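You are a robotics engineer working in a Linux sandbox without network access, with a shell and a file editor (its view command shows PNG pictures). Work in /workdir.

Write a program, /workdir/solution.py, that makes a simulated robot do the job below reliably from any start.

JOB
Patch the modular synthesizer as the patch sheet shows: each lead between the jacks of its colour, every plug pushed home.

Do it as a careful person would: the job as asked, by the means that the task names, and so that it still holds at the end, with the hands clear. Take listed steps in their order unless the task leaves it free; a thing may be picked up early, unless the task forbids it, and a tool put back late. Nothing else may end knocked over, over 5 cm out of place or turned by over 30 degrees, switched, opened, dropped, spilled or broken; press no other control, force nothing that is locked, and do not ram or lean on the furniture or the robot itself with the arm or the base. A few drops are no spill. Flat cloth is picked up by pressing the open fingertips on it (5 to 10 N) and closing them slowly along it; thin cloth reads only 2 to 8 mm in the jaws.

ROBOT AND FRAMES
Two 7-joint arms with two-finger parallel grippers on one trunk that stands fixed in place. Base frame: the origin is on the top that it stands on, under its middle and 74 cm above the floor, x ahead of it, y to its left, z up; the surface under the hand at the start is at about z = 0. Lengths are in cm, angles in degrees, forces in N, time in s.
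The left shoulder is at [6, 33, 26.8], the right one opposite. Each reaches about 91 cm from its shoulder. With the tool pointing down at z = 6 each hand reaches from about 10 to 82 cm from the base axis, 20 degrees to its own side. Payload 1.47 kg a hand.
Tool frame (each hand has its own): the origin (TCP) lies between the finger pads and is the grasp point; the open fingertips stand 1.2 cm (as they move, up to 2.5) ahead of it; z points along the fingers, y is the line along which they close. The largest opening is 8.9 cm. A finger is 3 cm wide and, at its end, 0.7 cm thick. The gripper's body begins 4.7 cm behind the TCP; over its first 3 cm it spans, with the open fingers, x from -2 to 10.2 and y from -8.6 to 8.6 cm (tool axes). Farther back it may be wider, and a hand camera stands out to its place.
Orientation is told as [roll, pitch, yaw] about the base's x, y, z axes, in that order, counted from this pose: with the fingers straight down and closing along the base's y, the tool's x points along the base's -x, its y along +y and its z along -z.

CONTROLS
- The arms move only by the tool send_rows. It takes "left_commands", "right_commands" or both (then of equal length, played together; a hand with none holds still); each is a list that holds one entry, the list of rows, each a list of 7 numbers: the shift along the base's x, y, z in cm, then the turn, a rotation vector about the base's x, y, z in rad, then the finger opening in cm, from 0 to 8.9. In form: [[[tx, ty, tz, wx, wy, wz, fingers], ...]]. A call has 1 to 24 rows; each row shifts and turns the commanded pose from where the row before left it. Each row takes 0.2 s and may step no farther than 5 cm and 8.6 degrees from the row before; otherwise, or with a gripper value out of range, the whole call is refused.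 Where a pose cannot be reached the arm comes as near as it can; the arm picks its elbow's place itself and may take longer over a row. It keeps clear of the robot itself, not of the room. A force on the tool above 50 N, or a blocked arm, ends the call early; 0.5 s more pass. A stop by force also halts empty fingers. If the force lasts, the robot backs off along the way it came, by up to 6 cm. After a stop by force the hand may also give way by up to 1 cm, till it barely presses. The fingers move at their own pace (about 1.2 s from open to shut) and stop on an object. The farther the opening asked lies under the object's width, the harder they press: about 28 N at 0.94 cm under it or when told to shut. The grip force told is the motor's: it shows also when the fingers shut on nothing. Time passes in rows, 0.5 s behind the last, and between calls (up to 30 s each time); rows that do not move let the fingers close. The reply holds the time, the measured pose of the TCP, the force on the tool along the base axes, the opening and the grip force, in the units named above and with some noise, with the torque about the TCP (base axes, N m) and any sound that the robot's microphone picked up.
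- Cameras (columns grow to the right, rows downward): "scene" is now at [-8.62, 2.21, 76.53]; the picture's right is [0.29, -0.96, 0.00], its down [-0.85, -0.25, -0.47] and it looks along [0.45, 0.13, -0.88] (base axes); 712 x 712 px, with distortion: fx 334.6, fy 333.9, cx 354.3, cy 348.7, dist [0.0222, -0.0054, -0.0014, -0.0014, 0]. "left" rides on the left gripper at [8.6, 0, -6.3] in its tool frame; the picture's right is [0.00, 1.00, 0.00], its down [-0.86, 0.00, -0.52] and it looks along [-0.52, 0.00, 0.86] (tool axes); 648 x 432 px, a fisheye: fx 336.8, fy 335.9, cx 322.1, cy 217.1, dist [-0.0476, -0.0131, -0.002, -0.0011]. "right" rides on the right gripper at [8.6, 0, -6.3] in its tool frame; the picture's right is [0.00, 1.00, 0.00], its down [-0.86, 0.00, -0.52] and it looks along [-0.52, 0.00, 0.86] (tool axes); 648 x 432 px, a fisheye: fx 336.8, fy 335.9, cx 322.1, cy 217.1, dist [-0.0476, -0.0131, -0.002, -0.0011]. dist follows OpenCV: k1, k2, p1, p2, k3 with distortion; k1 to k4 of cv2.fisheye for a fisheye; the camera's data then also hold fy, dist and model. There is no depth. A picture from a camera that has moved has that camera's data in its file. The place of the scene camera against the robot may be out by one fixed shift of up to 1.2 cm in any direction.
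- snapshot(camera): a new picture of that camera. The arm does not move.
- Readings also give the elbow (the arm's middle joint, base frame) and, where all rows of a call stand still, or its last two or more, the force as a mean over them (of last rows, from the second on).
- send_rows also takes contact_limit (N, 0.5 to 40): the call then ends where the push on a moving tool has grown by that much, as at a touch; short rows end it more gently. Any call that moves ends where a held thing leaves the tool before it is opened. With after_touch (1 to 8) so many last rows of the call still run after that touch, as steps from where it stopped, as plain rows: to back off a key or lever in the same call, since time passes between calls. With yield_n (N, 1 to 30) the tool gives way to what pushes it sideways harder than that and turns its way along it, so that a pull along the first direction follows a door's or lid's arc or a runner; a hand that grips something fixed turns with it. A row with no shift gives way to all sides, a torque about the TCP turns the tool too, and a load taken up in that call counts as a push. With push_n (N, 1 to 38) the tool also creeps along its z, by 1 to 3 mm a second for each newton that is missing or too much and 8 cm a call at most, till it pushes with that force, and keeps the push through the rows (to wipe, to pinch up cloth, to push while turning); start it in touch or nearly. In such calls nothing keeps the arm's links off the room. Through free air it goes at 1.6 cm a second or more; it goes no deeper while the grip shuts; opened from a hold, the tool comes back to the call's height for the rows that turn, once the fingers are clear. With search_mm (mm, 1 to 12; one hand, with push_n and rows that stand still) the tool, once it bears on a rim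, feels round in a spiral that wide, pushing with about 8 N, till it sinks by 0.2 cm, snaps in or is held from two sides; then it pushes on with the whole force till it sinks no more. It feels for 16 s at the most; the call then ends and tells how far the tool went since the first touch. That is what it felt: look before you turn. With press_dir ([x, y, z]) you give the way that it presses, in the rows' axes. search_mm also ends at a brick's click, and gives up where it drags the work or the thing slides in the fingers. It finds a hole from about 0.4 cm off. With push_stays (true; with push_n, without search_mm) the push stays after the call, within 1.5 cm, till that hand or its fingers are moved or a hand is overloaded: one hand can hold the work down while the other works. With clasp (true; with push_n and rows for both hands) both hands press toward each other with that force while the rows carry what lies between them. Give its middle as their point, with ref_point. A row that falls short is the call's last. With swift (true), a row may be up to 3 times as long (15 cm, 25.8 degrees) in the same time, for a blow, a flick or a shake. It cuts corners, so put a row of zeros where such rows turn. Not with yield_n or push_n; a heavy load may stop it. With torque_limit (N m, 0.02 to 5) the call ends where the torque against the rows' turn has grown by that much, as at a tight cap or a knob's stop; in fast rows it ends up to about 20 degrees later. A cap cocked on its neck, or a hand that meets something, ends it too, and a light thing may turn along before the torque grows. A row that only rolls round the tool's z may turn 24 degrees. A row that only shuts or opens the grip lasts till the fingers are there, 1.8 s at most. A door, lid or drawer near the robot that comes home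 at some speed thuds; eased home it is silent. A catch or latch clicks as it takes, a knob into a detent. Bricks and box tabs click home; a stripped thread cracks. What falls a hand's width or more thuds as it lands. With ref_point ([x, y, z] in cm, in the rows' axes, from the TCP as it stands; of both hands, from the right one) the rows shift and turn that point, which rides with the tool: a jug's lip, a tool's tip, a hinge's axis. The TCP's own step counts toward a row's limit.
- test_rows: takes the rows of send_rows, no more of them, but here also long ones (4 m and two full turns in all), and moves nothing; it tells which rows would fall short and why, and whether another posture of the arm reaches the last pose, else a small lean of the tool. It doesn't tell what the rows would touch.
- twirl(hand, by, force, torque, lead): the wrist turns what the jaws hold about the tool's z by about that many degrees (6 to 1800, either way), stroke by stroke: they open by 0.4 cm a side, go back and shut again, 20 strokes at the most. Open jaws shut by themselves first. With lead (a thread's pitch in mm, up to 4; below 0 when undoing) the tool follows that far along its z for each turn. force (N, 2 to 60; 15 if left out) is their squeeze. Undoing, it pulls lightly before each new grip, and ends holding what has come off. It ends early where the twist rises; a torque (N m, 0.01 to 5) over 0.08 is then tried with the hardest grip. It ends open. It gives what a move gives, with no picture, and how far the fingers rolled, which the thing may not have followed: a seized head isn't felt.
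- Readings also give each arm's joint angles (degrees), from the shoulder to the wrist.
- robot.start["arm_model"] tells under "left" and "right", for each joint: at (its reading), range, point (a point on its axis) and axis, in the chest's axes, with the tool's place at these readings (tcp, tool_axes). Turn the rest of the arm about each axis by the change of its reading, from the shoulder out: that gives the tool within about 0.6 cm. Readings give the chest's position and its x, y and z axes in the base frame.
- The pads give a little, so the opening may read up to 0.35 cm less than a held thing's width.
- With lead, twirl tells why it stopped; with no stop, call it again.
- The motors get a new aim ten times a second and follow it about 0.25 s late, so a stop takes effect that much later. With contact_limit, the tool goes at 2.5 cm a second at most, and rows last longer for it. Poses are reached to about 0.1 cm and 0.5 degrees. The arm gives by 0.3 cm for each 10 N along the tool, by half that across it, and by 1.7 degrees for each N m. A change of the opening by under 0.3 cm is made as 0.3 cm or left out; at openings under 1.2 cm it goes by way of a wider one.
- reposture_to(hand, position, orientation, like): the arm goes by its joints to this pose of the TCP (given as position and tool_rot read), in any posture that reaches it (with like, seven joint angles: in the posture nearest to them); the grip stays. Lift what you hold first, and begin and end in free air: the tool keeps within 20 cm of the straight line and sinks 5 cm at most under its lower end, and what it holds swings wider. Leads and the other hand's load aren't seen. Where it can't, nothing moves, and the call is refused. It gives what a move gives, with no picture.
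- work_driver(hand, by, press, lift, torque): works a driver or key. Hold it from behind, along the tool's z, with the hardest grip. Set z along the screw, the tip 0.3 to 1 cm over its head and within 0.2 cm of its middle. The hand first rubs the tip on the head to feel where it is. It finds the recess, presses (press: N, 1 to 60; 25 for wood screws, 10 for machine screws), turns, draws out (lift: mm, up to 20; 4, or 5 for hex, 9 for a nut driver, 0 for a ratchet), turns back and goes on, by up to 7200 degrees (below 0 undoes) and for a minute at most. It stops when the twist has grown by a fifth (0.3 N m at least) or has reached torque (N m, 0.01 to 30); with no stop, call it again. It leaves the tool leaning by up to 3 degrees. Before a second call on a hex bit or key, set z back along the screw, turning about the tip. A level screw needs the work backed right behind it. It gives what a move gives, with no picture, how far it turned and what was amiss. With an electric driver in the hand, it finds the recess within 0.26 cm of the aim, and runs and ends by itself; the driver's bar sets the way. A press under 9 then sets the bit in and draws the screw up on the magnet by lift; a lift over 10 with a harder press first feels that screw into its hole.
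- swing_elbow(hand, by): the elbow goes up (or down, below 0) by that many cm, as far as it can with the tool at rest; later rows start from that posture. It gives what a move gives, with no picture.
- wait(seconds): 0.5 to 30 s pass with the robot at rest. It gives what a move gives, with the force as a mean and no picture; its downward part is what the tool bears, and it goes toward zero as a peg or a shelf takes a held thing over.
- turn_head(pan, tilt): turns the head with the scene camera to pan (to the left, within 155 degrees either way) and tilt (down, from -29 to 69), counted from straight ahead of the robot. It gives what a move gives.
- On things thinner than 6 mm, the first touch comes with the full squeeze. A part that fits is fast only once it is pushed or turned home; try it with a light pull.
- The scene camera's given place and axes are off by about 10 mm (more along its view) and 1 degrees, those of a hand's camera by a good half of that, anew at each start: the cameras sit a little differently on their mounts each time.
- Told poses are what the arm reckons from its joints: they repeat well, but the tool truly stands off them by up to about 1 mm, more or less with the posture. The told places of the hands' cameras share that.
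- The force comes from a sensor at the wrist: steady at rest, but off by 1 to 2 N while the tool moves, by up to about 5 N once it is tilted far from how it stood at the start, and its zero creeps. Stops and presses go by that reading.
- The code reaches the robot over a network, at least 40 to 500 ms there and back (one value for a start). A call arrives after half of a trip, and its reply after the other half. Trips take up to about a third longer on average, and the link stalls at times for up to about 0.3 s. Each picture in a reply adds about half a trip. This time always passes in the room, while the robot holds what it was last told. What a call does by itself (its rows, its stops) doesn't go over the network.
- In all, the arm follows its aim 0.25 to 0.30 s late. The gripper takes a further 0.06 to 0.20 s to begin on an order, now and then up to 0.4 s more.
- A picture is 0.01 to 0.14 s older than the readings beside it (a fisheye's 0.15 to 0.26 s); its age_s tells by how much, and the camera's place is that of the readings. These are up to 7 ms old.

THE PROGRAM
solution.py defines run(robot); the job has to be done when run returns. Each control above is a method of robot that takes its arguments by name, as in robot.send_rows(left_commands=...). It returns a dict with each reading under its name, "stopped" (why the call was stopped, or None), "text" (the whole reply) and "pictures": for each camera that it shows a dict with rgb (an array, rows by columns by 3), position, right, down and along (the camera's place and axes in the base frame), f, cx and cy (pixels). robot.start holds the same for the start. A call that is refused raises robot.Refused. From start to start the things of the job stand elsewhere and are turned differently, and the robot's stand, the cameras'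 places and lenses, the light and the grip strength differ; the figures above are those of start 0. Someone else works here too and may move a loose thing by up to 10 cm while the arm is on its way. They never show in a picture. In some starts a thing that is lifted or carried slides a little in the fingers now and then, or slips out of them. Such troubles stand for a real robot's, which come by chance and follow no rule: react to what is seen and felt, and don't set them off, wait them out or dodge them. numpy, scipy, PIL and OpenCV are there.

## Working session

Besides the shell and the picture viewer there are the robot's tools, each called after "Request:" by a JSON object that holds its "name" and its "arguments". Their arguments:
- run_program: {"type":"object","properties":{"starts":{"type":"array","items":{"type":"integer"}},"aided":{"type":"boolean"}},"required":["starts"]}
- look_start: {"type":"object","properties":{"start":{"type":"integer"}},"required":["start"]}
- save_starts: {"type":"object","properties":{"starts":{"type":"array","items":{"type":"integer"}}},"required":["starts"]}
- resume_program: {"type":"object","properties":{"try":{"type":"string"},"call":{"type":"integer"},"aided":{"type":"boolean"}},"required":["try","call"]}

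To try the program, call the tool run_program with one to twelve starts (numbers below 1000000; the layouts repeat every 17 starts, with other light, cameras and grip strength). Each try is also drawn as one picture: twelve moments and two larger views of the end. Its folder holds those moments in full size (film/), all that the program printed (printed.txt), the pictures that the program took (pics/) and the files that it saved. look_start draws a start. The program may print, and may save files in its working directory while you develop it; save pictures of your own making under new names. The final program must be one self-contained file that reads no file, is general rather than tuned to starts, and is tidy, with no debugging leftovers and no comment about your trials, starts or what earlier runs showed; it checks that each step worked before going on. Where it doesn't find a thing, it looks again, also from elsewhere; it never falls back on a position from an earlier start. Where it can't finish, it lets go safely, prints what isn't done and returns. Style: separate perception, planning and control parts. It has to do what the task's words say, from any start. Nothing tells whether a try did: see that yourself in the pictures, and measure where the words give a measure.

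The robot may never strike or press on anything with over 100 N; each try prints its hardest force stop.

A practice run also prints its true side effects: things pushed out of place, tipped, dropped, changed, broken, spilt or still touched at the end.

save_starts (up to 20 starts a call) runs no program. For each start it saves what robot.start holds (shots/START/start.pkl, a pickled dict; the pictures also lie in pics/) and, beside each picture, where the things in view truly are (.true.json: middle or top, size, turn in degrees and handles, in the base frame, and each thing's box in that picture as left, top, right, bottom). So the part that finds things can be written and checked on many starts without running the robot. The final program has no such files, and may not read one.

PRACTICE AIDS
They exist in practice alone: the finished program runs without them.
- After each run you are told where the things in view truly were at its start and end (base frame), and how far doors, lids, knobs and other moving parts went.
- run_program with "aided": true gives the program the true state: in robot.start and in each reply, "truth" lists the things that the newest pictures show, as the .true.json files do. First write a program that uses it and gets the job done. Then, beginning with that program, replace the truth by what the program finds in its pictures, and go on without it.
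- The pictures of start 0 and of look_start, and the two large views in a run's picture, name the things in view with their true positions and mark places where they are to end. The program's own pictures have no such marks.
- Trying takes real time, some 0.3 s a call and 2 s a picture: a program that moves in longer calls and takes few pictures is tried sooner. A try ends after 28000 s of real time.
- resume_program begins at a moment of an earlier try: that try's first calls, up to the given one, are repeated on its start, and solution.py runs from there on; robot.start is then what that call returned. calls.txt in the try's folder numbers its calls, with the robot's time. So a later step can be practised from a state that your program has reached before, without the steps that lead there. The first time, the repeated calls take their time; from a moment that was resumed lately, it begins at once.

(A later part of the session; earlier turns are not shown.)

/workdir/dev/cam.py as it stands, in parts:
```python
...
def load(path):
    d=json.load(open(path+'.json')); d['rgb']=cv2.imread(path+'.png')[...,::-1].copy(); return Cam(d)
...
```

```bash
cd /workdir; cat src/b_see.py; cat dev/hook.py; cat dev/notes.py dev/resume.py
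```

```text
# =============================================================================
# Perception
# =============================================================================

class Mount:
    """Where a hand camera sits in the tool frame; the rows of axes are right, down and along."""

    def __init__(self, place, axes):
        self.place, self.axes = place, axes

    @staticmethod
    def told(picture, tool_place, tool):
        place, axes = told_pose(picture)
        return Mount((place - tool_place) @ tool, axes @ tool)

    def moved(self, change):
        return Mount(self.place + change[:3], Rotation.from_rotvec(change[3:]).as_matrix() @ self.axes)


def told_pose(picture):
    axes = np.array([picture["right"], picture["down"], picture["along"]], float)
    return np.array(picture["position"], float), Rotation.from_matrix(axes).as_matrix()


class View:
    """A picture with its camera's pose and lens."""

    def __init__(self, picture, gain, mount=None, tool_frame=None):
        self.rgb = np.asarray(picture["rgb"], np.float32) * np.float32(gain)
        self.focal = np.array([picture["f"], picture.get("fy", picture["f"])])
        self.centre = np.array([picture["cx"], picture["cy"]])
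        self.dist = np.r_[picture.get("dist", []), np.zeros(5)][:5]
        self.fisheye = picture.get("model") == "fisheye"
        self.tool_frame = tool_frame
        self.place, self.axes = told_pose(picture)
        if mount is not None:
            self.remount(mount)

    def remount(self, mount):
        tool_place, tool = self.tool_frame
        self.place, self.axes = tool_place + tool @ mount.place, mount.axes @ tool.T

    def project(self, points):
        local = (np.asarray(points, float) - self.place) @ self.axes.T
        k = self.dist
        radius = np.hypot(local[..., :1], local[..., 1:2]) + 1e-9
        angle = np.arctan2(radius, local[..., 2:])
        if self.fisheye:
            a2 = angle ** 2
            flat = local[..., :2] / radius * angle * (1 + a2 * (k[0] + a2 * (k[1] + a2 * (k[2] + a2 * k[3]))))
        else:
            flat = local[..., :2] / np.maximum(local[..., 2:], 1e-6)
            r2 = (flat ** 2).sum(axis=-1, keepdims=True)
            skew = np.array([k[3], k[2]])
            flat = flat * (1 + r2 * (k[0] + r2 * (k[1] + r2 * k[4])) + 2 * (flat @ skew)[..., None]) + r2 * skew
        return np.where(angle < 1.0, flat * self.focal + self.centre, -1e3)

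    def shows(self, points, border=2.0):
        pixels = self.project(points)
        return np.all((pixels > border) & (pixels < np.array(self.rgb.shape[1::-1]) - 1 - border), axis=-1)

    def sample(self, image, points):
        return read_pixels(image, self.project(points))


def read_pixels(image, pixels):
    pixels = np.float32(pixels)
    return cv2.remap(image, pixels[..., 0], pixels[..., 1], cv2.INTER_LINEAR)


def grid(first, second, cell):
    """Two coordinate planes over the spans (from, to), in steps of cell."""
    return np.meshgrid(*(np.linspace(a, b, round(abs(b - a) / cell) + 1) for a, b in (first, second)), indexing="ij")


def blurred(image, sigma):
    return cv2.GaussianBlur(np.float32(image), (0, 0), sigma)


def disc(diameter):
    size = 2 * int(diameter / 2) + 1
    return cv2.getStructuringElement(cv2.MORPH_ELLIPSE, (size, size))


def likeness(rgb, colour):
    """How much each pixel has of a lead's colour: about 1 on the lead, 0 on grey and other hues."""
    hue, strength = COLOURS[colour]
    red, green, blue = np.moveaxis(rgb, -1, 0)
    a, b = red - (green + blue) / 2, (green - blue) * 0.866
    cos, sin, _ = heading(hue)
    along, across = a * cos + b * sin, np.abs(b * cos - a * sin)
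    return np.float32(np.clip((along - 1.2 * across) / (rgb.max(axis=-1) + 8.0) / strength, 0.0, 1.3))


def best_match(image, pattern):
    scores = cv2.matchTemplate(np.float32(image), np.float32(pattern), cv2.TM_CCOEFF_NORMED)
    _, score, _, (column, row) = cv2.minMaxLoc(np.nan_to_num(scores, posinf=0.0))
    return score, row, column


# ---- The synthesizer --------------------------------------------------------

def panel_pattern(cell):
    """How light the panel is, with its row of light and dark modules: (back, left, lightness)."""
    back, left = grid((9.2, -3.6), (16.4, -16.4), cell)
    column, aside = np.divmod(left + 3 * COLUMN_PITCH, COLUMN_PITCH)
    aside -= COLUMN_PITCH / 2
    label = (np.abs(back - 5.05) < 0.6) & (np.abs(aside) < 2.4)
    knob = np.hypot(back - ROW_PITCH / 2 - KNOB_BEHIND, aside) < 1.0
    return back, left, blurred(np.where(label, 0.8 - 0.6 * (column % 2), column % 2) * ~knob, 0.25 / cell)


def lightness(view):
    return blurred(np.log(view.rgb.mean(axis=2) + 15.0), 1.0)


def find_panel(view, least=0.65):
    """The panel's rough pose, or None if its pattern matches less well than that."""
    cell = 0.4
    back, left, pattern = panel_pattern(cell)
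    grey, found = lightness(view), []
    backs, lefts = grid((64.0, 0.0), (76.0, -30.0), cell)
    for yaw in np.arange(-30.0, 31.0, 2.0):
        points = Panel([0.0, 0.0, PANEL_HEIGHT], yaw).point(backs, lefts)
        score, row, column = best_match(np.where(view.shows(points), view.sample(grey, points), grey.mean()), pattern)
        found.append((score, yaw, points[row + round(back[0, 0] / cell), column + round(left[0, 0] / cell)]))
    score, yaw, middle = max(found, key=lambda match: match[0])
    return Panel(middle, yaw) if score > least else None


def modules_agree(view, panel):
    """Whether the modules show as this pose tells, rather than a row or a column of jacks off."""
    back, left, pattern = panel_pattern(0.4)
    grey, scores = lightness(view), []
    for rows, columns in itertools.product((0, -1, 1), repeat=2):
        points = panel.point(back + rows * ROW_PITCH, left + columns * COLUMN_PITCH)
        shown = view.shows(points)
        scores.append(np.corrcoef(view.sample(grey, points)[shown], pattern[shown])[0, 1] if shown.sum() > 200 else 0.0)
    return scores[0] > max(0.3, *scores[1:])


def find_jacks(view, panel, reach, jacks=JACKS):
    """The pixels of those jacks that show as a dark hole in a light ring near their places."""
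    cell, half = 1 / 30, 14
    ring_y, ring_x = grid((-half, half), (-half, half), 1)
    radius, angle = np.hypot(ring_x, ring_y) * cell, np.arctan2(ring_y, ring_x)
    hole, kernels = radius < 0.14, []
    for sector in np.arange(8) * np.pi / 4:
        arc = (np.cos(angle - sector) > 0.8) & (radius > 0.3) & (radius < 0.45)
        kernels.append(np.float32(arc / arc.sum() - hole / hole.sum()))
    span = (round(reach / cell) + half) * cell
    back, left = grid((span, -span), (span, -span), cell)
    grey, found = np.log(view.rgb.mean(axis=2) + 10.0), {}
    for jack in jacks:
        points = Panel(panel.jack(jack), panel.yaw).point(back, left)
        if not view.shows(points).all():
            continue
        image = view.sample(grey, points)
        scores = np.min([cv2.filter2D(image, -1, kernel) for kernel in kernels], axis=0)[half:-half, half:-half]
        _, score, _, (column, row) = cv2.minMaxLoc(scores)
        if score > 0.4:
            window = np.s_[row:row + 2 * half + 1, column:column + 2 * half + 1]
            near = image[window]
            level = (near[hole].mean() + np.median(near[(radius > 0.3) & (radius < 0.45)])) / 2
            weight = np.maximum(level - near, 0.0) * (radius < 0.27)
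            found[jack] = view.project(np.tensordot(weight, points[window], 2) / weight.sum())
    return found


def fit_panel(views, panel, mount, jacks, least):
    """Fits the panel's pose to the jacks in the views, and with it the camera's mount if one is given.

    Gives (panel, mount), or None if fewer than `least` jacks a view agree. Few jacks are only sought nearby."""
    def posed(values):
        moved = mount.moved(values[4:]) if mount else None
        for view in views if mount else ():
            view.remount(moved)
        return Panel(panel.middle + values[:3], panel.yaw + values[3]), moved

    def misses(values):
        fitted = posed(values)[0]
        return np.array([view.project(fitted.jack(jack)) - pixel for view, jack, pixel in seen])

    doubt = np.array([3.0, 3.0, 0.5, 5.0] + [1.0] * 3 + [0.02] * 3 if mount else [3.0, 3.0, 0.5, 5.0])
    values = np.zeros(len(doubt))
    for reach in (1.7, 0.7, 0.3) if least >= 3 else (0.5, 0.3):
        fitted = posed(values)[0]
        seen = [(view, *item) for view in views for item in find_jacks(view, fitted, reach, jacks).items()]
        if len(seen) < least:
            return None
        values = least_squares(lambda v: np.r_[misses(v).ravel(), 0.3 * v / doubt], values, x_scale=doubt,
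                               loss="soft_l1" if reach > 1.0 else "cauchy", f_scale=0.5).x
    agreeing = np.sum(np.linalg.norm(misses(values), axis=1) < 1.2)
    return posed(values) if agreeing >= max(least * len(views), 0.7 * len(seen)) else None


def neutral_gain(views, panel):
    """The gains of red, green and blue that make the panel's light grey modules grey."""
    back, aside = grid((2.5, -3.0), (-2.2, 2.2), 0.5)
    points = np.concatenate([panel.point(back, (2.5 - column) * COLUMN_PITCH + aside) for column in (0, 4)])
    rgb = np.concatenate([view.sample(view.rgb, points)[view.shows(points)] for view in views]) + 1.0
    return 1.0 / np.median(rgb / rgb.mean(axis=1, keepdims=True), axis=0)


# ---- The patch sheet --------------------------------------------------------

def find_sheet(view, panel):
    """The pose of the sheet behind the panel by its diagram of the modules, or None."""
    cell = 0.25

    def marks(image):
        return blurred(image, 0.45 / cell) - blurred(image, 1.5 / cell)

    v, u = grid((SHEET_FRAME[1] + 0.5, SHEET_FRAME[0] - 0.5), (-20.5, 20.5), cell)
    aside = u % SHEET_PITCH - SHEET_PITCH / 2
    drawn = np.any([np.hypot(aside, v - row) < 0.85 for row in (*SHEET_ROWS, SHEET_KNOBS)], axis=0)
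    lines = (np.abs(aside) > SHEET_PITCH / 2 - cell) | np.any([np.abs(v - edge) < cell for edge in SHEET_FRAME], axis=0)
    pattern = marks(-np.maximum(drawn * (np.abs(u) < 3 * SHEET_PITCH), 0.3 * lines))
    dark = np.log(view.rgb.min(axis=2) + 25.0)

    def matched(sheet, sideways, upward):
        vs, us = grid((v[0, 0] + upward, v[-1, 0] - upward), (u[0, 0] - sideways, u[0, -1] + sideways), cell)
        points = sheet.point(us, vs)
        image = np.where(view.shows(points), view.sample(dark, points), np.median(dark))
        score, row, column = best_match(np.clip(marks(image), -0.3, 0.3), pattern)
        return score, Sheet(sheet.point(column * cell - sideways, upward - row * cell), sheet.yaw)

    foot = panel.middle * [1.0, 1.0, 0.0]
    found = [matched(Sheet(foot + [behind, 0.0, 0.0], yaw), 25.0, 2.0)
             for behind in np.arange(12.0, 44.0, 2.0) for yaw in np.arange(-18.0, 19.0, 6.0)]
    score, sheet = max(found, key=lambda match: match[0])
    for step in (1.0, 0.5, 0.25):
        found = [matched(Sheet(sheet.foot + back * step * unit(sheet.point(0.0, 19.0) - view.place),
                               sheet.yaw + 2.5 * step * yaw), 1.0, 1.0) for back in (-1, 0, 1) for yaw in (-1, 0, 1)]
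        score, sheet = max(found, key=lambda match: match[0])
    return sheet if score > 0.55 else None


def read_patch(view, sheet):
    """The two jacks of each colour on the sheet, or None unless all twelve can be read."""
    cell = 0.1
    v, u = grid((1.4, -1.4), (-1.4, 1.4), cell)
    vs, us = grid((SHEET_FRAME[1], SHEET_FRAME[0]), (-19.0, 19.0), 0.5)
    rgb = view.sample(view.rgb, sheet.point(us, vs)).reshape(-1, 3)
    paper = np.median(rgb[rgb.sum(axis=1) >= np.median(rgb.sum(axis=1))], axis=0) + 1.0
    patch = {}
    for jack in JACKS:
        points = sheet.point(u + sheet.disc(jack)[0], v + sheet.disc(jack)[1])
        if not view.shows(points).all():
            return None
        rgb = view.sample(view.rgb, points) * (200.0 / paper)
        scores = {colour: cv2.erode(likeness(blurred(rgb, 1.5), colour), disc(0.9 / cell), borderValue=0).max()
                  for colour in COLOURS}
        colour = max(scores, key=scores.get)
        if scores[colour] > 0.45:
            patch.setdefault(colour, []).append(jack)
        elif np.median(rgb.min(axis=2)[np.hypot(u, v) < 0.6]) < 100.0:
            return None
    return patch if patch and all(len(jacks) == 2 for jacks in patch.values()) else None


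# ---- The leads --------------------------------------------------------------

def colour_map(view, colour, points, cell):
    """The likeness over a plane of points, less what broad things behind the lead have of it."""
    image = blurred(view.sample(likeness(blurred(view.rgb, 0.7), colour), points), 0.08 / cell)
    broad = np.minimum(cv2.morphologyEx(image, cv2.MORPH_OPEN, disc(2.6 / cell)), 0.7)
    return (image - broad) / (1.0 - broad)


def spot_plugs(view, colour, middle, first, second, half):
    """Plugs of a colour that lie in a square of the plane through middle, the clearest first."""
    cell = 0.1
    a, b = grid((-half, half), (-half, half), cell)
    points = middle + a[..., None] * first + b[..., None] * second
    image = colour_map(view, colour, points, cell)
    thick = cv2.morphologyEx(image, cv2.MORPH_OPEN, disc(0.9 / cell))
    level = np.clip(0.6 * cv2.dilate(thick, np.ones((41, 41))), 0.18, 0.42)
    count, labels = cv2.connectedComponents(np.uint8(thick > level))
    found = []
    for label in range(1, count):
        cells = np.argwhere(labels == label)
        if not 1.2 < len(cells) * cell ** 2 < 7.5:
            continue
        centre = cells.mean(axis=0)
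        spread, axes = np.linalg.eigh(np.cov(cells.T))
        width, length = np.sqrt(12.0 * spread) * cell
        if not (width < 1.9 and 1.9 < length < 5.0 and length > 1.6 * width):
            continue
        beyond = length / 2 + np.array([0.5, 0.8, 1.1, 1.4])
        fan = np.multiply.outer(np.linspace(-0.35, 0.35, 7), axes[:, 0])
        ends = [np.mean(read_pixels(image, (centre + (beyond[:, None, None] * sign * axes[:, 1] + fan) / cell)
                                    [..., ::-1]).max(axis=1)) for sign in (1.0, -1.0)]
        if max(ends) < 0.25 or max(ends) - min(ends) < 0.15:
            continue
        way = axes[:, 1] * (1.0 if ends[0] < ends[1] else -1.0)
        front = centre * cell - half + way * length / 2
        score = thick[labels == label].mean() + abs(ends[0] - ends[1])
        found.append((score, Plug(middle + front @ [first, second], way @ [first, second])))
    return [plug for _, plug in sorted(found, key=lambda item: -item[0])]


def spot_lying(view, colour, middle, half):
    return spot_plugs(view, colour, middle, heading(0.0), heading(90.0), half)


def spot_upright(view, colour, middle, half):
    plugs = spot_plugs(view, colour, middle, unit(np.cross(UP, middle - view.place)), UP, half)
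    return [plug for plug in plugs if plug.way[2] < -0.55]


def outline(view, plug):
    """Points on the outline of a plug's barrel, and for each the way out of it."""
    side = unit(np.cross(plug.way, view.place - plug.behind(BARREL / 2)))
    near = np.cross(side, plug.way)
    stations = plug.behind(np.linspace(0.4, BARREL - 0.3, 8))
    front_rim = near * np.tanh(8.0 * unit(plug.front - view.place) @ plug.way)
    rim = [plug.front + (BARREL_R - 0.05) * (np.sin(a) * side + np.cos(a) * front_rim) for a in (-0.7, -0.5, 0.5, 0.7)]
    return (np.r_[stations + BARREL_R * side, stations - BARREL_R * side, rim],
            np.array([side] * 8 + [-side] * 8 + [plug.way] * 4))


def edges_near(image, pixels, normals, reach):
    """How far along each normal the likeness falls off most steeply; NaN where it does not."""
    steps = np.arange(-reach - 1.0, reach + 1.01, 0.25)
    along = normals[:, ::-1] * [1.0, -1.0]
    profile = np.mean([read_pixels(image, (pixels + k * along)[:, None] + steps[:, None] * normals[:, None])
                       for k in (-1.0, 0.0, 1.0)], axis=0)
    fall, steps = profile[:, :-8] - profile[:, 8:], steps[4:-4]
    best = (fall * np.exp(-0.3 * (steps / reach) ** 2)).argmax(axis=1)
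    peak = fall[np.arange(len(fall)), best]
    weight = np.maximum(fall - 0.6 * peak[:, None], 0.0) * (np.abs(steps - steps[best, None]) < 2.5) + 1e-9
    return np.where(peak > 0.1, weight @ steps / weight.sum(axis=1), np.nan)


def fit_plug(views, colour, plug, doubt):
    """Fits a plug to its barrel's outline in the views, or gives None if that does not show.

    doubt: how far its place (three values) and its way (three values) may be from the given ones."""
    doubt = np.r_[doubt, 0.5]
    images = [likeness(blurred(view.rgb, 0.7), colour) for view in views]

    def posed(values):
        return Plug(plug.front + values[:3], plug.way + values[3:6])

    def misses(values):
        return np.concatenate([((view.project(outline(view, posed(values))[0]) - pixels) * normals).sum(axis=1)
                               + values[6] - edges for view, (pixels, normals, edges) in zip(views, seen)])

    values = np.zeros(7)
    for reach in (0.45, 0.3, 0.15):
        seen = []
        for view, image in zip(views, images):
            points, outward = outline(view, posed(values))
            pixels = view.project(points)
            normals = view.project(points + 0.01 * outward) - pixels
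            normals /= np.linalg.norm(normals, axis=1, keepdims=True) + 1e-9
            scale = view.focal[0] / np.linalg.norm(plug.front - view.place)
            seen.append((pixels, normals, edges_near(image, pixels, normals, max(2.0, round(reach * scale)))))
        values = least_squares(lambda v: np.r_[np.nan_to_num(misses(v)), 0.4 * v / doubt], values,
                               x_scale=doubt, loss="soft_l1", f_scale=0.6).x
    good = (np.abs(np.nan_to_num(misses(values), nan=9.0)) < 1.5).reshape(len(views), -1)
    sides_show = np.all(good[:, :8].sum(axis=1) >= 4) and np.all(good[:, 8:16].sum(axis=1) >= 4)
    return posed(values) if sides_show and good[:, 16:].sum() >= 2 else None


def find_lying(view, colour, middle, half, panel):
    """The plugs of a colour that lie near a place, on the table, in a tray or on the panel."""
    found = []
    for on_panel, height in ((False, LYING_HEIGHT), (True, panel.middle[2] + BARREL_R)):
        for rough in spot_lying(view, colour, np.r_[middle[:2], height], half):
            plug = fit_plug([view], colour, rough, [1.0, 1.0, 0.01, 0.2, 0.2, 0.001])
            if plug and panel.carries(plug.behind(BARREL / 2)) == on_panel:
                found.append(plug)
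    return found


def find_hanging(view, colour, middle, half):
    for rough in spot_upright(view, colour, middle, half):
        plug = fit_plug([view], colour, rough, [2.0, 2.0, 2.0, 0.15, 0.15, 0.15])
        if plug:
            return plug
    return None


def triangulate(sightings, colour):
    """A hanging plug from how it shows in two views: where the sight lines cross, then fitted to both."""
    views, plugs = zip(*sightings)
    sights = [unit(plug.front - view.place) for view, plug in sightings]
    across = [np.eye(3) - np.outer(sight, sight) for sight in sights]
    front = np.linalg.lstsq(sum(across), sum(a @ view.place for a, view in zip(across, views)), rcond=None)[0]
    way = np.cross(*(np.cross(sight, plug.way) for sight, plug in zip(sights, plugs)))
    return fit_plug(views, colour, Plug(front, -way * np.sign(way[2])), [1.0, 1.0, 1.0, 0.1, 0.1, 0.1])


def barrel_ends(view, colour, plug):
    """How far behind their places on the plug's axis the front and the rear of its barrel show, or None."""
    side = unit(np.cross(plug.way, view.place - plug.front))
    near = np.cross(side, plug.way)
    image, cell = likeness(blurred(view.rgb, 0.7), colour), 0.02
    slides = np.arange(-2.2, 2.21, cell)

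    def rise(station, asides, facing):
        points = [plug.behind(station + slides) + aside * side + facing * np.sqrt(BARREL_R ** 2 - aside ** 2) * near
                  for aside in asides]
        profile = np.minimum(view.sample(image, np.array(points)), 0.6).mean(axis=0)
        return np.correlate(np.pad(profile, (15, 14), "edge"), np.repeat([-1.0, 1.0], 15) / 15)

    front, rear = rise(0.0, (-0.08, 0.0, 0.08), 1.0), -rise(BARREL, (-0.42, 0.42), -1.0)
    spread = round(0.5 / cell)
    best = np.argmax(front + 0.5 * cv2.dilate(np.float32(rear), np.ones((2 * spread + 1, 1))).ravel())
    if front[best] < 0.25:
        return None
    return slides[best], slides[np.argmax(rear - (np.abs(np.arange(len(rear)) - best) > spread))]


def stands_in(view, colour, place):
    """How much of a barrel of this colour shows upright over a jack, from 0 to 1."""
    plug = Plug(place, -UP)
    side = unit(np.cross(UP, view.place - place))
    points = np.array([plug.behind(np.linspace(0.3, BARREL, 12)) + aside * side for aside in (-0.3, 0.0, 0.3)])
    return np.mean(view.sample(likeness(blurred(view.rgb, 0.7), colour), points) > 0.4)


def is_empty(views, panel, jack, colour):
    """Whether a jack's hole shows and its plug does not."""
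    return (all(stands_in(view, colour, panel.jack(jack)) < 0.5 for view in views)
            and any(find_jacks(view, panel, 0.5, [jack]) for view in views))


def trace_cable(views, colour, tails):
    """Points 1 cm apart on the cable from one tail to the other, or None if too much of it is hidden.

    Many curves are grown step by step, and those that keep best to its colour in all views are kept."""
    images = [np.minimum(likeness(blurred(view.rgb, 0.7), colour) / 0.8, 1.0) for view in views]
    misses = [1.0 - (blurred(image, 1.0) + blurred(cv2.dilate(image, np.ones((3, 3))), 1.5)) / 2 for image in images]
    bends = np.unique(np.multiply.outer((0.3, 0.6), list(itertools.product((-1, 0, 1), repeat=3))).reshape(-1, 3), axis=0)
    curves, costs = np.array([[tails[0] - UP, tails[0]]]), np.zeros((1, 1))
    for remaining in range(CABLE - 1, -1, -1):
        last = curves[:, -1:] - curves[:, -2:-1]
        steps = (last + bends) / np.linalg.norm(last + bends, axis=2, keepdims=True)
        ends = curves[:, -1:] + steps
        too_far = np.maximum(np.linalg.norm(ends - tails[1], axis=2) - remaining, 0.0)
        costs = costs + ((steps - last) ** 2).sum(axis=2) + 5.0 * too_far
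        costs += sum(np.where(view.shows(ends), view.sample(miss, ends), 0.7) for view, miss in zip(views, misses))
        best, ends = np.argsort(costs.ravel())[:6000], ends.reshape(-1, 3)
        distinct = np.unique(np.round(ends[best] / 0.35) @ [1.0, 1e3, 1e6], return_index=True)[1]
        best = best[np.sort(distinct)[:600]]
        curves = np.concatenate([curves[best // len(bends)], ends[best, None]], axis=1)
        costs = costs.ravel()[best, None]
    return curves[0, 1:] if costs[0, 0] < 0.5 * CABLE * len(views) else None



# ---- development only: log every call and the program's own estimates
import pickle as _pk, time as _tm, traceback as _tb, functools as _ft
np.set_printoptions(precision=2, suppress=True, linewidth=200)
class _Logged:
    def __init__(s, robot):
        s._r = robot; s.Refused = robot.Refused; s.start = robot.start; s.log = []; s.truth = robot.start.get('truth')
        s._add('start', {}, robot.start); s.t = robot.start.get('t', 0); s.n = 0; s.notes = []
    def _add(s, name, kw, rep):
        d = dict(rep)
        if 'pictures' in d: d['pictures'] = {c: {k: v for k, v in p.items() if k != 'rgb'} for c, p in d['pictures'].items()}
        s.log.append((name, kw, d))
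    def __getattr__(s, name):
        f = getattr(s._r, name)
        def call(**kw):
            s.n += 1
            try: rep = f(**kw)
            except s.Refused as e:
                s.log.append((name, kw, {'refused': str(e)})); raise
            s._add(name, kw, rep); s.t = rep.get('t', s.t)
            if rep.get('truth') is not None: s.truth = rep['truth']
            return rep
        return call
def _plain(x):
    if isinstance(x, Plug): return ('Plug', x.front, x.way)
    if isinstance(x, Panel): return ('Panel', x.middle, x.yaw)
    if isinstance(x, Sheet): return ('Sheet', x.foot, x.yaw)
    if isinstance(x, Mount): return ('Mount', x.place, x.axes)
    if isinstance(x, (list, tuple)): return type(x)(_plain(y) for y in x)
    if isinstance(x, dict): return {k: _plain(v) for k, v in x.items()}
    if x is None or isinstance(x, (str, int, float, np.ndarray, np.generic)): return x
    return type(x).__name__
_A = []
def _traced(name, f):
    @_ft.wraps(f)
    def g(*a, **k):
        if a and isinstance(a[0], (Scout, Skills)) and not _A: _A.append(a[0].arms)
        note = dict(name=name, args=_plain(a), n0=_R.n, t0=_R.t); _R.notes.append(note)
        try: out = f(*a, **k); note['out'] = _plain(out); return out
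        except Exception as e: note['error'] = repr(e); raise
        finally:
            note.update(n1=_R.n, t1=_R.t)
            if _A: note.update(held=_plain(_A[0].held), mounts=_plain(_A[0].mounts), gains=dict(_A[0].gains))
    return g
for _c in (Scout, Skills):
    for _n, _f in list(vars(_c).items()):
        if callable(_f) and not _n.startswith('_') and not isinstance(_f, staticmethod): setattr(_c, _n, _traced(_n, _f))
for _n in ('find_lying', 'find_hanging', 'triangulate', 'barrel_ends', 'modules_agree', 'stands_in', 'fit_panel', 'find_sheet', 'find_panel'):
    if _n in globals(): globals()[_n] = _traced(_n, globals()[_n])
_run = run
def run(robot):
    global _R
    _R = _Logged(robot)
    try: _run(_R)
    finally:
        _pk.dump(_R.log, open('log.pkl', 'wb')); _pk.dump(_R.notes, open('notes.pkl', 'wb')); print('cpu', round(_tm.process_time(), 1), 't', _R.t)
import sys,pickle,numpy as np
np.set_printoptions(precision=2,suppress=True,linewidth=250)
def fmt(x):
    if isinstance(x,tuple) and x and isinstance(x[0],str) and x[0] in('Plug','Panel','Sheet','Mount'): return x[0][:2]+str(x[1])+(str(x[2]) if x[0]=='Plug' else '' if x[0]=='Mount' else '%.1f'%x[2])
    if isinstance(x,dict) and any(isinstance(v,np.ndarray) and v.ndim==2 for v in x.values()): return str({k:round(float(np.linalg.norm(v[:,:2]-[6,33],axis=1).min()),1) for k,v in x.items()})
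    if isinstance(x,(list,tuple)): return '('+','.join(fmt(y) for y in x)+')'
    if isinstance(x,(float,np.floating)): return '%.2f'%x
    if isinstance(x,str) and x in('Skills','Scout','View'): return ''
    return str(x)
if __name__=='__main__':
    run=sys.argv[1]; skip=set('place_synth view_from rest sheet_views check_grip close_on confirm_panel find_lying find_sheet stands_in fit_panel fitted_to modules_agree has_good_grip peck feel_grip'.split())
    lo,hi=(int(sys.argv[2]),int(sys.argv[3])) if len(sys.argv)>3 else (0,1e9)
    for n in pickle.load(open(run+'/notes.pkl','rb')):
        if n['name'] in skip or not lo<=n['n0']<=hi: continue
        a=[x for x in n['args'] if isinstance(x,str) or (isinstance(x,tuple) and x and isinstance(x[0],int))]
        print(n['n0'],n['n1'],'t%.0f+%.0f'%(n['t0'],n['t1']-n['t0']),n['name'],fmt(a),'->',fmt(n.get('out')) if 'error' not in n else n['error'])
"""resume.py RUN CALL experiment.py: builds solution.py = src + restore(robot) + experiment + hook."""
import sys,pickle,base64,numpy as np
run,call,exp=sys.argv[1],int(sys.argv[2]),sys.argv[3]
log=pickle.load(open(run+'/log.pkl','rb')); notes=pickle.load(open(run+'/notes.pkl','rb'))
def pl(x):
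    if isinstance(x,np.ndarray): return x.tolist()
    if isinstance(x,np.generic): return x.item()
    if isinstance(x,(list,tuple)): return type(x)(pl(y) for y in x)
    if isinstance(x,dict): return {k:pl(v) for k,v in x.items()}
    return x
st={k:v for k,v in log[0][2].items() if k not in('truth','text')}
done=[n for n in notes if n.get('n1',1e9)<=call]; last=max([n for n in done if 'held' in n],key=lambda n:(n['n1'],-n['n0']))
panel=[n for n in done if n['name']=='place_synth'][-1]['args'][1]; sheet=[n for n in done if n['name']=='find_sheet' and n.get('out')][-1]['out']
patch=[n for n in done if n['name']=='read_sheet'][-1]['out']; seated={}
for n in notes:
    if n['name']=='insert' and 'error' not in n and n['n1']-2<=call: seated[n['args'][3]]=n['args'][2]
    if n['name']=='unplug' and n['n1']<=call: seated.pop(n['args'][3],None)
opening={}
for nm,kw,d in log[:call+1]:
    for h in('left','right'):
        if h+'_commands' in kw: opening[h]=kw[h+'_commands'][0][-1][6]
data=pl(dict(start=st,held=last['held'],mounts=last['mounts'],gains=last['gains'],panel=panel,sheet=sheet,patch=patch,seated=seated,opening=opening))
src=''.join(open(f'/workdir/src/{p}.py').read() for p in('a_head','b_see','c_plan','d_ctrl','e_job'))
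src+='\n\nimport pickle,base64\n_DATA=pickle.loads(base64.b64decode(%r))\n'%base64.b64encode(pickle.dumps(data))
src+='''
def restore(robot):
    robot.start=_DATA['start']; job=Job(robot); a=job.arms; a.readings=robot.wait(seconds=0.5); A=np.array
    a.opening.update(_DATA['opening'])
    for h in HANDS:
        a.mounts[h]=Mount(*map(A,_DATA['mounts'][h][1:])); a.gains[h]=A(_DATA['gains'][h]); g=_DATA['held'][h]; a.held[h]=g and Plug(*g[1:]); a.yaw[h]=a.reading(h,'tool_rot')[2]
    job.scout.seated.update(_DATA['seated']); job.scout.place_synth(Panel(*_DATA['panel'][1:])); job.planner.room.put_sheet(Sheet(*_DATA['sheet'][1:])); job.patch=_DATA['patch']
    return job
def show(a,h,tag=''):
    r=a.readings; print(tag,r['t'],r[h+'_position'],r[h+'_tool_rot'],'F',r[h+'_ft_force'],'M',r[h+'_moment'],r[h+'_gripper_width'],(r['stopped'] or '')[:60],[l for l in r['text'].splitlines() if l.startswith('heard')] or '')
def plugs(robot,a,h,c):
    a.look(h); print([(t['centre'],t['tilt']) for t in robot.truth if t['name']==c+' plug'])
'''
open('/workdir/solution.py','w').write(src+open(exp).read()+open('/workdir/dev/hook.py').read())
```

```bash
cd /workdir; ls runs/027_start73 runs/027_start73/film | head -60; ls runs/027_start73/pics | wc -l; cat runs/027_start73/printed.txt | head -40; python dev/notes.py runs/027_start73 2>&1 | head -70
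```

```text
runs/027_start73:
calls.txt
film
film.png
log.pkl
notes.pkl
pics
printed.txt
solution.py

runs/027_start73/film:
00_0s.png
01_43s.png
02_72s.png
03_112s.png
04_157s.png
05_198s.png
06_278s.png
07_350s.png
08_494s.png
09_689s.png
10_767s.png
11_866s.png
164
Mishap: the jacks do not show where they were
Mishap: the left hand cannot get at the purple plug
Mishap: the plug slipped out of the right hand
Mishap: the plug slipped out of the right hand
Mishap: the plug slipped out of the right hand
Mishap: the plug slipped out of the right hand
Mishap: the plug slipped out of the right hand
Not done: the purple lead is not patched.
cpu 74.5 t 865.8
0 25 t0+55 survey () -> {'red': [(0, 0), (2, 1)], 'yellow': [(0, 1), (3, 0)], 'green': [(2, 0), (4, 0)], 'blue': [(3, 1), (5, 0)], 'purple': [(4, 1), (5, 1)]}
0 4 t0+4 find_synth () -> None
4 4 t4+0 find_panel () -> Pa[20.27 25.48  5.3 ]4.0
4 7 t4+5 read_sheet () -> {'red': [(0, 0), (2, 1)], 'yellow': [(0, 1), (3, 0)], 'green': [(2, 0), (4, 0)], 'blue': [(3, 1), (5, 0)], 'purple': [(4, 1), (5, 1)]}
7 15 t10+18 calibrate (,right) -> None
7 15 t10+18 calibration_views (,right) -> (,,,)
15 15 t28+0 search_pose () -> [30.59 -3.73 19.04  0.   35.  ]
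17 25 t39+16 calibrate (,left) -> None
17 25 t39+16 calibration_views (,left) -> (,,,)
25 36 t55+23 pick (,purple) -> None
25 28 t55+7 find_lead (,purple) -> (Pl[ 14.53 -12.56   1.05][-1.   -0.03 -0.  ],Pl[ 14.5  -16.58   1.05][-1.   -0.02 -0.  ])
25 25 t55+0 search_pose () -> [30.53 -3.69 18.98  0.   35.  ]
35 35 t75+0 barrel_ends (,purple) -> (0.06,0.56)
36 46 t78+26 take_other_end (,right,purple) -> None
36 38 t78+10 hang (,right) -> None
39 44 t92+6 sight (,left,purple) -> Pl[28.77 -4.62 15.64][ 0.06  0.   -1.  ]
40 40 t92+0 find_hanging (,purple) -> Pl[27.31 -5.75 14.75][ 0.01 -0.04 -1.  ]
42 42 t95+0 find_hanging (,purple) -> Pl[28.78 -4.66 15.82][-0.08 -0.5  -0.86]
42 42 t95+0 triangulate (purple) -> Pl[28.78 -4.59 15.64][ 0.05 -0.01 -1.  ]
44 44 t98+0 find_hanging (,purple) -> Pl[27.51 -5.67 14.89][-0.01 -0.04 -1.  ]
44 44 t98+0 triangulate (purple) -> Pl[28.77 -4.62 15.64][ 0.06  0.   -1.  ]
46 63 t104+33 insert (,right,purple,(5,1)) -> None
48 48 t108+0 barrel_ends (,purple) -> (0.00,-0.12)
48 54 t108+12 enter (,right) -> None
54 61 t121+11 push_home (,right,purple) -> None
54 61 t121+11 press (,right) -> None
61 63 t132+6 withdraw (,right,(5,1)) -> None
63 81 t138+29 insert (,left,purple,(4,1)) -> None
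65 65 t140+0 barrel_ends (,purple) -> (-0.04,-0.08)
65 75 t140+17 enter (,left) -> None
71 75 t152+5 press (,left) -> None
75 79 t157+5 push_home (,left,purple) -> None
75 79 t157+5 press (,left) -> None
79 81 t162+4 withdraw (,left,(4,1)) -> None
81 92 t167+22 pick (,blue) -> None
81 84 t167+6 find_lead (,blue) -> (Pl[14.46 -4.58  1.05][-1.   -0.01 -0.  ],Pl[14.51 -8.6   1.05][-1.   -0.01 -0.  ])
81 81 t167+0 search_pose () -> [30.53 -3.74 18.98  0.   35.  ]
91 91 t186+0 barrel_ends (,blue) -> (0.02,0.40)
92 104 t188+28 take_other_end (,right,blue) -> None
92 94 t188+10 hang (,right) -> None
95 102 t202+10 sight (,left,blue) -> Pl[28.51 -4.66 15.98][-0.02 -0.06 -1.  ]
96 96 t202+0 find_hanging (,blue) -> Pl[27.32 -5.58 15.27][-0.01 -0.05 -1.  ]
98 98 t204+0 find_hanging (,blue) -> Pl[28.56 -4.59 16.17][-0.1  -0.48 -0.87]
98 98 t204+0 triangulate (blue) -> None
100 100 t208+0 find_hanging (,blue) -> Pl[27.44 -5.54 15.25][ 0.   -0.04 -1.  ]
100 100 t208+0 triangulate (blue) -> Pl[28.53 -4.65 15.94][ 0.04 -0.02 -1.  ]
102 102 t211+0 find_hanging (,blue) -> Pl[28.53 -4.59 16.17][-0.13 -0.38 -0.91]
102 102 t211+0 triangulate (blue) -> Pl[28.51 -4.66 15.98][-0.02 -0.06 -1.  ]
104 121 t217+32 insert (,right,blue,(5,0)) -> None
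106 106 t220+0 barrel_ends (,blue) -> (0.06,-0.06)
106 112 t220+12 enter (,right) -> None
112 119 t232+11 push_home (,right,blue) -> None
112 119 t232+11 press (,right) -> None
119 121 t243+6 withdraw (,right,(5,0)) -> None
121 141 t249+31 insert (,left,blue,(3,1)) -> None
123 123 t251+0 barrel_ends (,blue) -> (0.02,0.10)
123 133 t251+17 enter (,left) -> None
129 133 t262+5 press (,left) -> None
133 139 t268+8 push_home (,left,blue) -> None
133 139 t268+8 press (,left) -> None
139 141 t276+4 withdraw (,left,(3,1)) -> None
141 152 t280+21 pick (,yellow) -> None
141 144 t280+5 find_lead (,yellow) -> (Pl[14.6  54.45  1.05][-1.   -0.01  0.  ],Pl[14.61 50.47  1.05][-1.    0.01 -0.  ])
141 141 t280+0 search_pose () -> [28.43 56.46 19.63  0.   35.  ]
151 151 t298+0 barrel_ends (,yellow) -> (0.08,0.12)
152 162 t301+26 take_other_end (,left,yellow) -> None
152 154 t301+11 hang (,left) -> None
155 160 t314+6 sight (,right,yellow) -> Pl[28.71 -3.86 15.74][ 0.02  0.06 -1.  ]
156 156 t314+0 find_hanging (,yellow) -> Pl[28.63 -3.72 15.6 ][ 0.03  0.03 -1.  ]
158 158 t318+0 find_hanging (,yellow) -> Pl[29.84 -4.87 16.5 ][-0.02  0.08 -1.  ]
```

```bash
cd /workdir; python dev/notes.py runs/027_start73 2>&1 | grep -v -E "find_hanging|triangulate|barrel_ends|search_pose| press | hang | sight " | tail -n +32 | cut -c1-220
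```

```text
141 144 t280+5 find_lead (,yellow) -> (Pl[14.6  54.45  1.05][-1.   -0.01  0.  ],Pl[14.61 50.47  1.05][-1.    0.01 -0.  ])
152 162 t301+26 take_other_end (,left,yellow) -> None
162 181 t327+36 insert (,right,yellow,(3,0)) -> None
164 174 t332+17 enter (,right) -> None
174 179 t349+7 push_home (,right,yellow) -> None
179 181 t356+7 withdraw (,right,(3,0)) -> None
181 198 t362+28 insert (,left,yellow,(0,1)) -> None
183 189 t364+12 enter (,left) -> None
189 196 t376+11 push_home (,left,yellow) -> None
196 198 t387+4 withdraw (,left,(0,1)) -> None
198 209 t391+20 pick (,red) -> None
198 201 t391+6 find_lead (,red) -> (Pl[14.53 58.48  1.05][-1. -0. -0.],Pl[14.55 62.49  1.05][-1.   -0.02 -0.  ])
209 219 t411+25 take_other_end (,left,red) -> None
219 235 t437+32 insert (,right,red,(2,1)) -> None
221 227 t442+12 enter (,right) -> None
227 233 t454+8 push_home (,right,red) -> None
233 235 t462+7 withdraw (,right,(2,1)) -> None
235 252 t469+29 insert (,left,red,(0,0)) -> None
238 244 t472+12 enter (,left) -> None
244 250 t484+10 push_home (,left,red) -> None
250 252 t494+4 withdraw (,left,(0,0)) -> None
252 263 t498+21 pick (,green) -> None
252 255 t498+6 find_lead (,green) -> (Pl[14.47 -0.51  1.05][-1.  0.  0.],Pl[14.48  3.49  1.05][-1.  0.  0.])
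263 277 t519+33 take_other_end (,right,green) -> None
277 294 t552+33 insert (,right,green,(4,0)) -> None
279 285 t556+12 enter (,right) -> None
285 292 t568+11 push_home (,right,green) -> None
292 294 t579+6 withdraw (,right,(4,0)) -> None
294 309 t585+24 insert (,left,green,(2,0)) -> None
296 302 t587+12 enter (,left) -> None
302 307 t598+7 push_home (,left,green) -> None
307 309 t605+4 withdraw (,left,(2,0)) -> None
309 322 t609+19 inspect () -> {'red': 6.6, 'yellow': 7.1, 'green': 8.9, 'blue': 14.9}
322 330 t628+30 draw_back (,red) -> None
330 342 t658+16 inspect () -> {'red': 12.9, 'yellow': 9.3, 'green': 9.6, 'blue': 15.6}
342 345 t674+18 unplug (,right,purple,(5,1)) -> Mishap('the jacks do not show where they were')
345 345 t692+0 find_panel () -> Pa[22.63 27.79  5.3 ]-6.0
345 345 t692+0 unplug (,left,purple,(5,1)) -> Mishap('the left hand cannot get at the purple plug')
345 350 t692+14 unplug (,right,purple,(5,1)) -> None
347 347 t697+0 find_panel () -> Pa[22.59 27.39  5.3 ]-6.0
350 352 t706+7 take_other_end (,right,purple) -> Mishap('the plug slipped out of the right hand')
352 364 t713+25 pick (,purple) -> None
352 356 t713+10 find_lead (,purple) -> (Pl[24.17  7.47  1.05][ 0.24  0.97 -0.  ])
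364 365 t738+4 take_other_end (,right,purple) -> Mishap('the plug slipped out of the right hand')
365 377 t743+27 pick (,purple) -> None
365 368 t743+6 find_lead (,purple) -> (Pl[29.1   0.71  1.05][ 0.6  0.8 -0. ])
377 378 t770+4 take_other_end (,right,purple) -> Mishap('the plug slipped out of the right hand')
378 389 t773+24 pick (,purple) -> None
378 381 t773+7 find_lead (,purple) -> (Pl[37.06  7.94  1.05][ 0.33  0.95 -0.  ])
389 390 t797+5 take_other_end (,right,purple) -> Mishap('the plug slipped out of the right hand')
390 402 t802+31 pick (,purple) -> None
390 393 t802+7 find_lead (,purple) -> (Pl[30.55 -1.52  1.05][ 0.89  0.45 -0.  ])
402 403 t833+3 take_other_end (,right,purple) -> Mishap('the plug slipped out of the right hand')
403 416 t836+19 inspect () -> {'red': 15.2, 'yellow': 9.4, 'green': 9.9, 'blue': 14.0}
```

View /workdir/runs/027_start73/film.png

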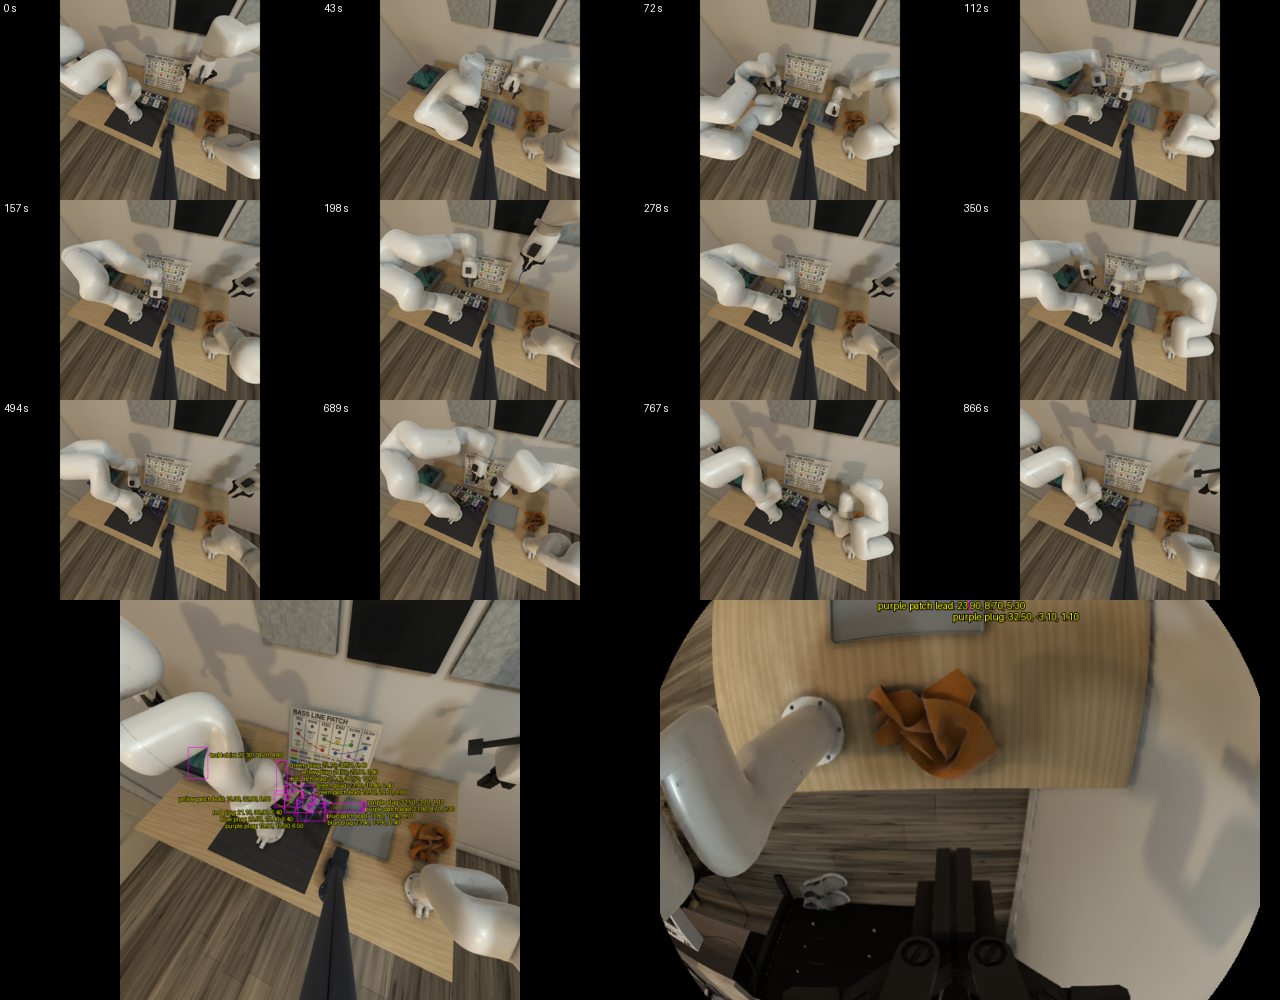

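```bash
cd /workdir; cat dev/calls.py; python - <<'E'
import pickle,numpy as np
np.set_printoptions(precision=2,suppress=True,linewidth=220)
for run,lo,hi in(('027_start73',320,331),):
    log=pickle.load(open(f'runs/{run}/log.pkl','rb'))
    for i in range(lo,hi+1):
        n,kw,d=log[i]
        hs=[h for h in('left','right') if h+'_commands' in kw] or [kw.get('hand','left')]
        for h in hs:
            if n=='test_rows': print(i,n,h,d.get('text','')[:100]); continue
            print(i,n,h,len(kw[h+'_commands'][0]) if h+'_commands' in kw else '',d.get('t'),d.get(h+'_position'),d.get(h+'_tool_rot'),'F',d.get(h+'_ft_force'),d.get(h+'_gripper_width'),d.get('stopped'),[l for l in d.get('text','').splitlines() if l.startswith('heard')], d.get(h+'_elbow'))
E
echo; cat runs/027_start74/printed.txt; python dev/notes.py runs/027_start74 290 999 | grep -E "inspect|draw_back|find_panel"
```

```text
import sys,pickle,numpy as np
sys.path.insert(0,'/workdir/dev'); from data import frame
np.set_printoptions(precision=2,suppress=True,linewidth=250)
run,h,lo,hi=sys.argv[1],sys.argv[2],int(sys.argv[3]),int(sys.argv[4])
log=pickle.load(open(run+'/log.pkl','rb')); notes=pickle.load(open(run+'/notes.pkl','rb'))
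for i,(n,kw,d) in enumerate(log):
    if not lo<=i<=hi: continue
    if n=='snapshot': print(i,'snap',kw['camera'],[(t['name'],t['centre'],t['yaw'],t['tilt']) for t in d.get('truth') or [] if t['name'].endswith('plug') and t['centre'][2]>1.3]); continue
    if 'refused' in d: print(i,n,d); continue
    ns=sorted([x for x in notes if x.get('n1',1e9)<i and 'held' in x],key=lambda x:x['n1']); held=ns[-1]['held'][h] if ns else None
    p,R=frame(d,h); tip=p+R@(held[1]+1.45*held[2]) if held else p
    rows=np.array(kw.get(h+'_commands',[[[0]*7]])[0])
    print(i,'%.1f'%d['t'],n[:4],len(rows),rows[:,:3].sum(0),'tip' if held else 'tcp',tip,d[h+'_tool_rot'],'F',d[h+'_ft_force'],'w',d[h+'_gripper_width'],(d['stopped'] or '')[:70],[l for l in d['text'].split('\n') if l.startswith('heard')] or '')
320 reposture_to left  627.0 [29.91, 21.91, 27.11] [-0.1, -25.0, 155.0] F [0.2, 0.6, 0.1] 2.18 None [] [1.4, 34.9, 56.09]
321 wait left  628.4 [29.94, 21.96, 27.11] [0.0, -25.0, 155.2] F [0.0, 0.6, -0.2] 2.18 None [] [1.4, 34.9, 56.09]
322 snapshot left  None None None F None None None [] None
323 test_rows left every row is in reach
324 send_rows left 13 640.5 [14.15, 42.63, 23.39] [-0.1, -24.8, -125.1] F [1.2, -0.5, 0.6] 2.48 None [] [-15.5, 28.6, 46.92]
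325 send_rows left 6 642.6 [12.51, 40.22, 17.11] [0.0, -25.1, -124.9] F [1.2, -0.3, 0.9] 2.48 None [] [-17.1, 26.41, 44.38]
326 send_rows left 1 644.4 [12.53, 40.23, 17.12] [0.0, -25.1, -125.0] F [1.7, -0.4, 0.8] 0.27 None [] [-17.1, 26.41, 44.38]
327 send_rows left 24 652.4 [28.01, 37.09, 14.96] [-0.3, -25.1, -107.3] F [1.0, -0.5, 0.7] 0.27 None [] [-5.39, 33.39, 54.31]
328 send_rows left 2 653.8 [28.56, 36.92, 14.48] [-0.2, -25.0, -106.9] F [1.0, -0.5, 0.8] 0.27 None [] [-4.69, 33.49, 54.62]
329 send_rows left 1 655.3 [28.54, 36.93, 14.47] [-0.2, -25.0, -106.9] F [1.2, -0.4, 0.7] 2.35 None [] [-4.69, 33.49, 54.62]
330 send_rows left 8 657.9 [31.24, 39.32, 27.9] [0.3, -25.1, -106.9] F [1.1, -0.4, 0.6] 2.35 None [] [-5.21, 33.71, 54.41]
331 reposture_to left  659.8 [19.7, 40.7, 28.78] [0.1, -15.1, -95.0] F [1.1, -0.7, 0.3] 2.35 None [] [-9.6, 17.7, 46.98]

Mishap: the left hand missed the red cable
Mishap: stopped in row 5 (left hand): the force on the tool changed by as much as was asked; the commanded pose now lies on the row's line, as far along as the tool got
Mishap: the red cable cannot be got at
Mishap: the red cable cannot be got at
Mishap: the red cable cannot be got at
Not done: the red cable still leans on the robot.
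cpu 117.8 t 781.1
308 321 t548+17 inspect () -> {'red': 7.8, 'yellow': 9.1, 'green': 7.1, 'blue': 10.6}
321 329 t566+28 draw_back (,green) -> None
329 341 t594+14 inspect () -> {'red': 7.8, 'yellow': 9.7, 'green': 14.9, 'blue': 12.2}
341 347 t609+20 draw_back (,red) -> Mishap('the left hand missed the red cable')
347 359 t628+14 inspect () -> {'red': 8.1, 'yellow': 9.9, 'green': 14.9, 'blue': 12.2}
359 366 t642+24 draw_back (,red) -> Mishap("stopped in row 5 (left hand): the force on the tool changed by as much as was asked; the commanded pose now lies on the row's line, as far along as the tool got")
366 378 t666+14 inspect () -> {'red': 8.1, 'yellow': 9.9, 'green': 14.9, 'blue': 12.2}
378 380 t680+0 draw_back (,red) -> Mishap('the red cable cannot be got at')
380 392 t680+34 inspect () -> {'red': 8.0, 'yellow': 9.9, 'green': 14.9, 'blue': 12.2}
392 392 t714+0 draw_back (,red) -> Mishap('the red cable cannot be got at')
392 404 t714+27 inspect () -> {'red': 8.2, 'yellow': 10.1, 'green': 14.9, 'blue': 12.2}
404 405 t742+0 draw_back (,red) -> Mishap('the red cable cannot be got at')
405 417 t742+26 inspect () -> {'red': 8.0, 'yellow': 9.8, 'green': 14.9, 'blue': 12.2}
```

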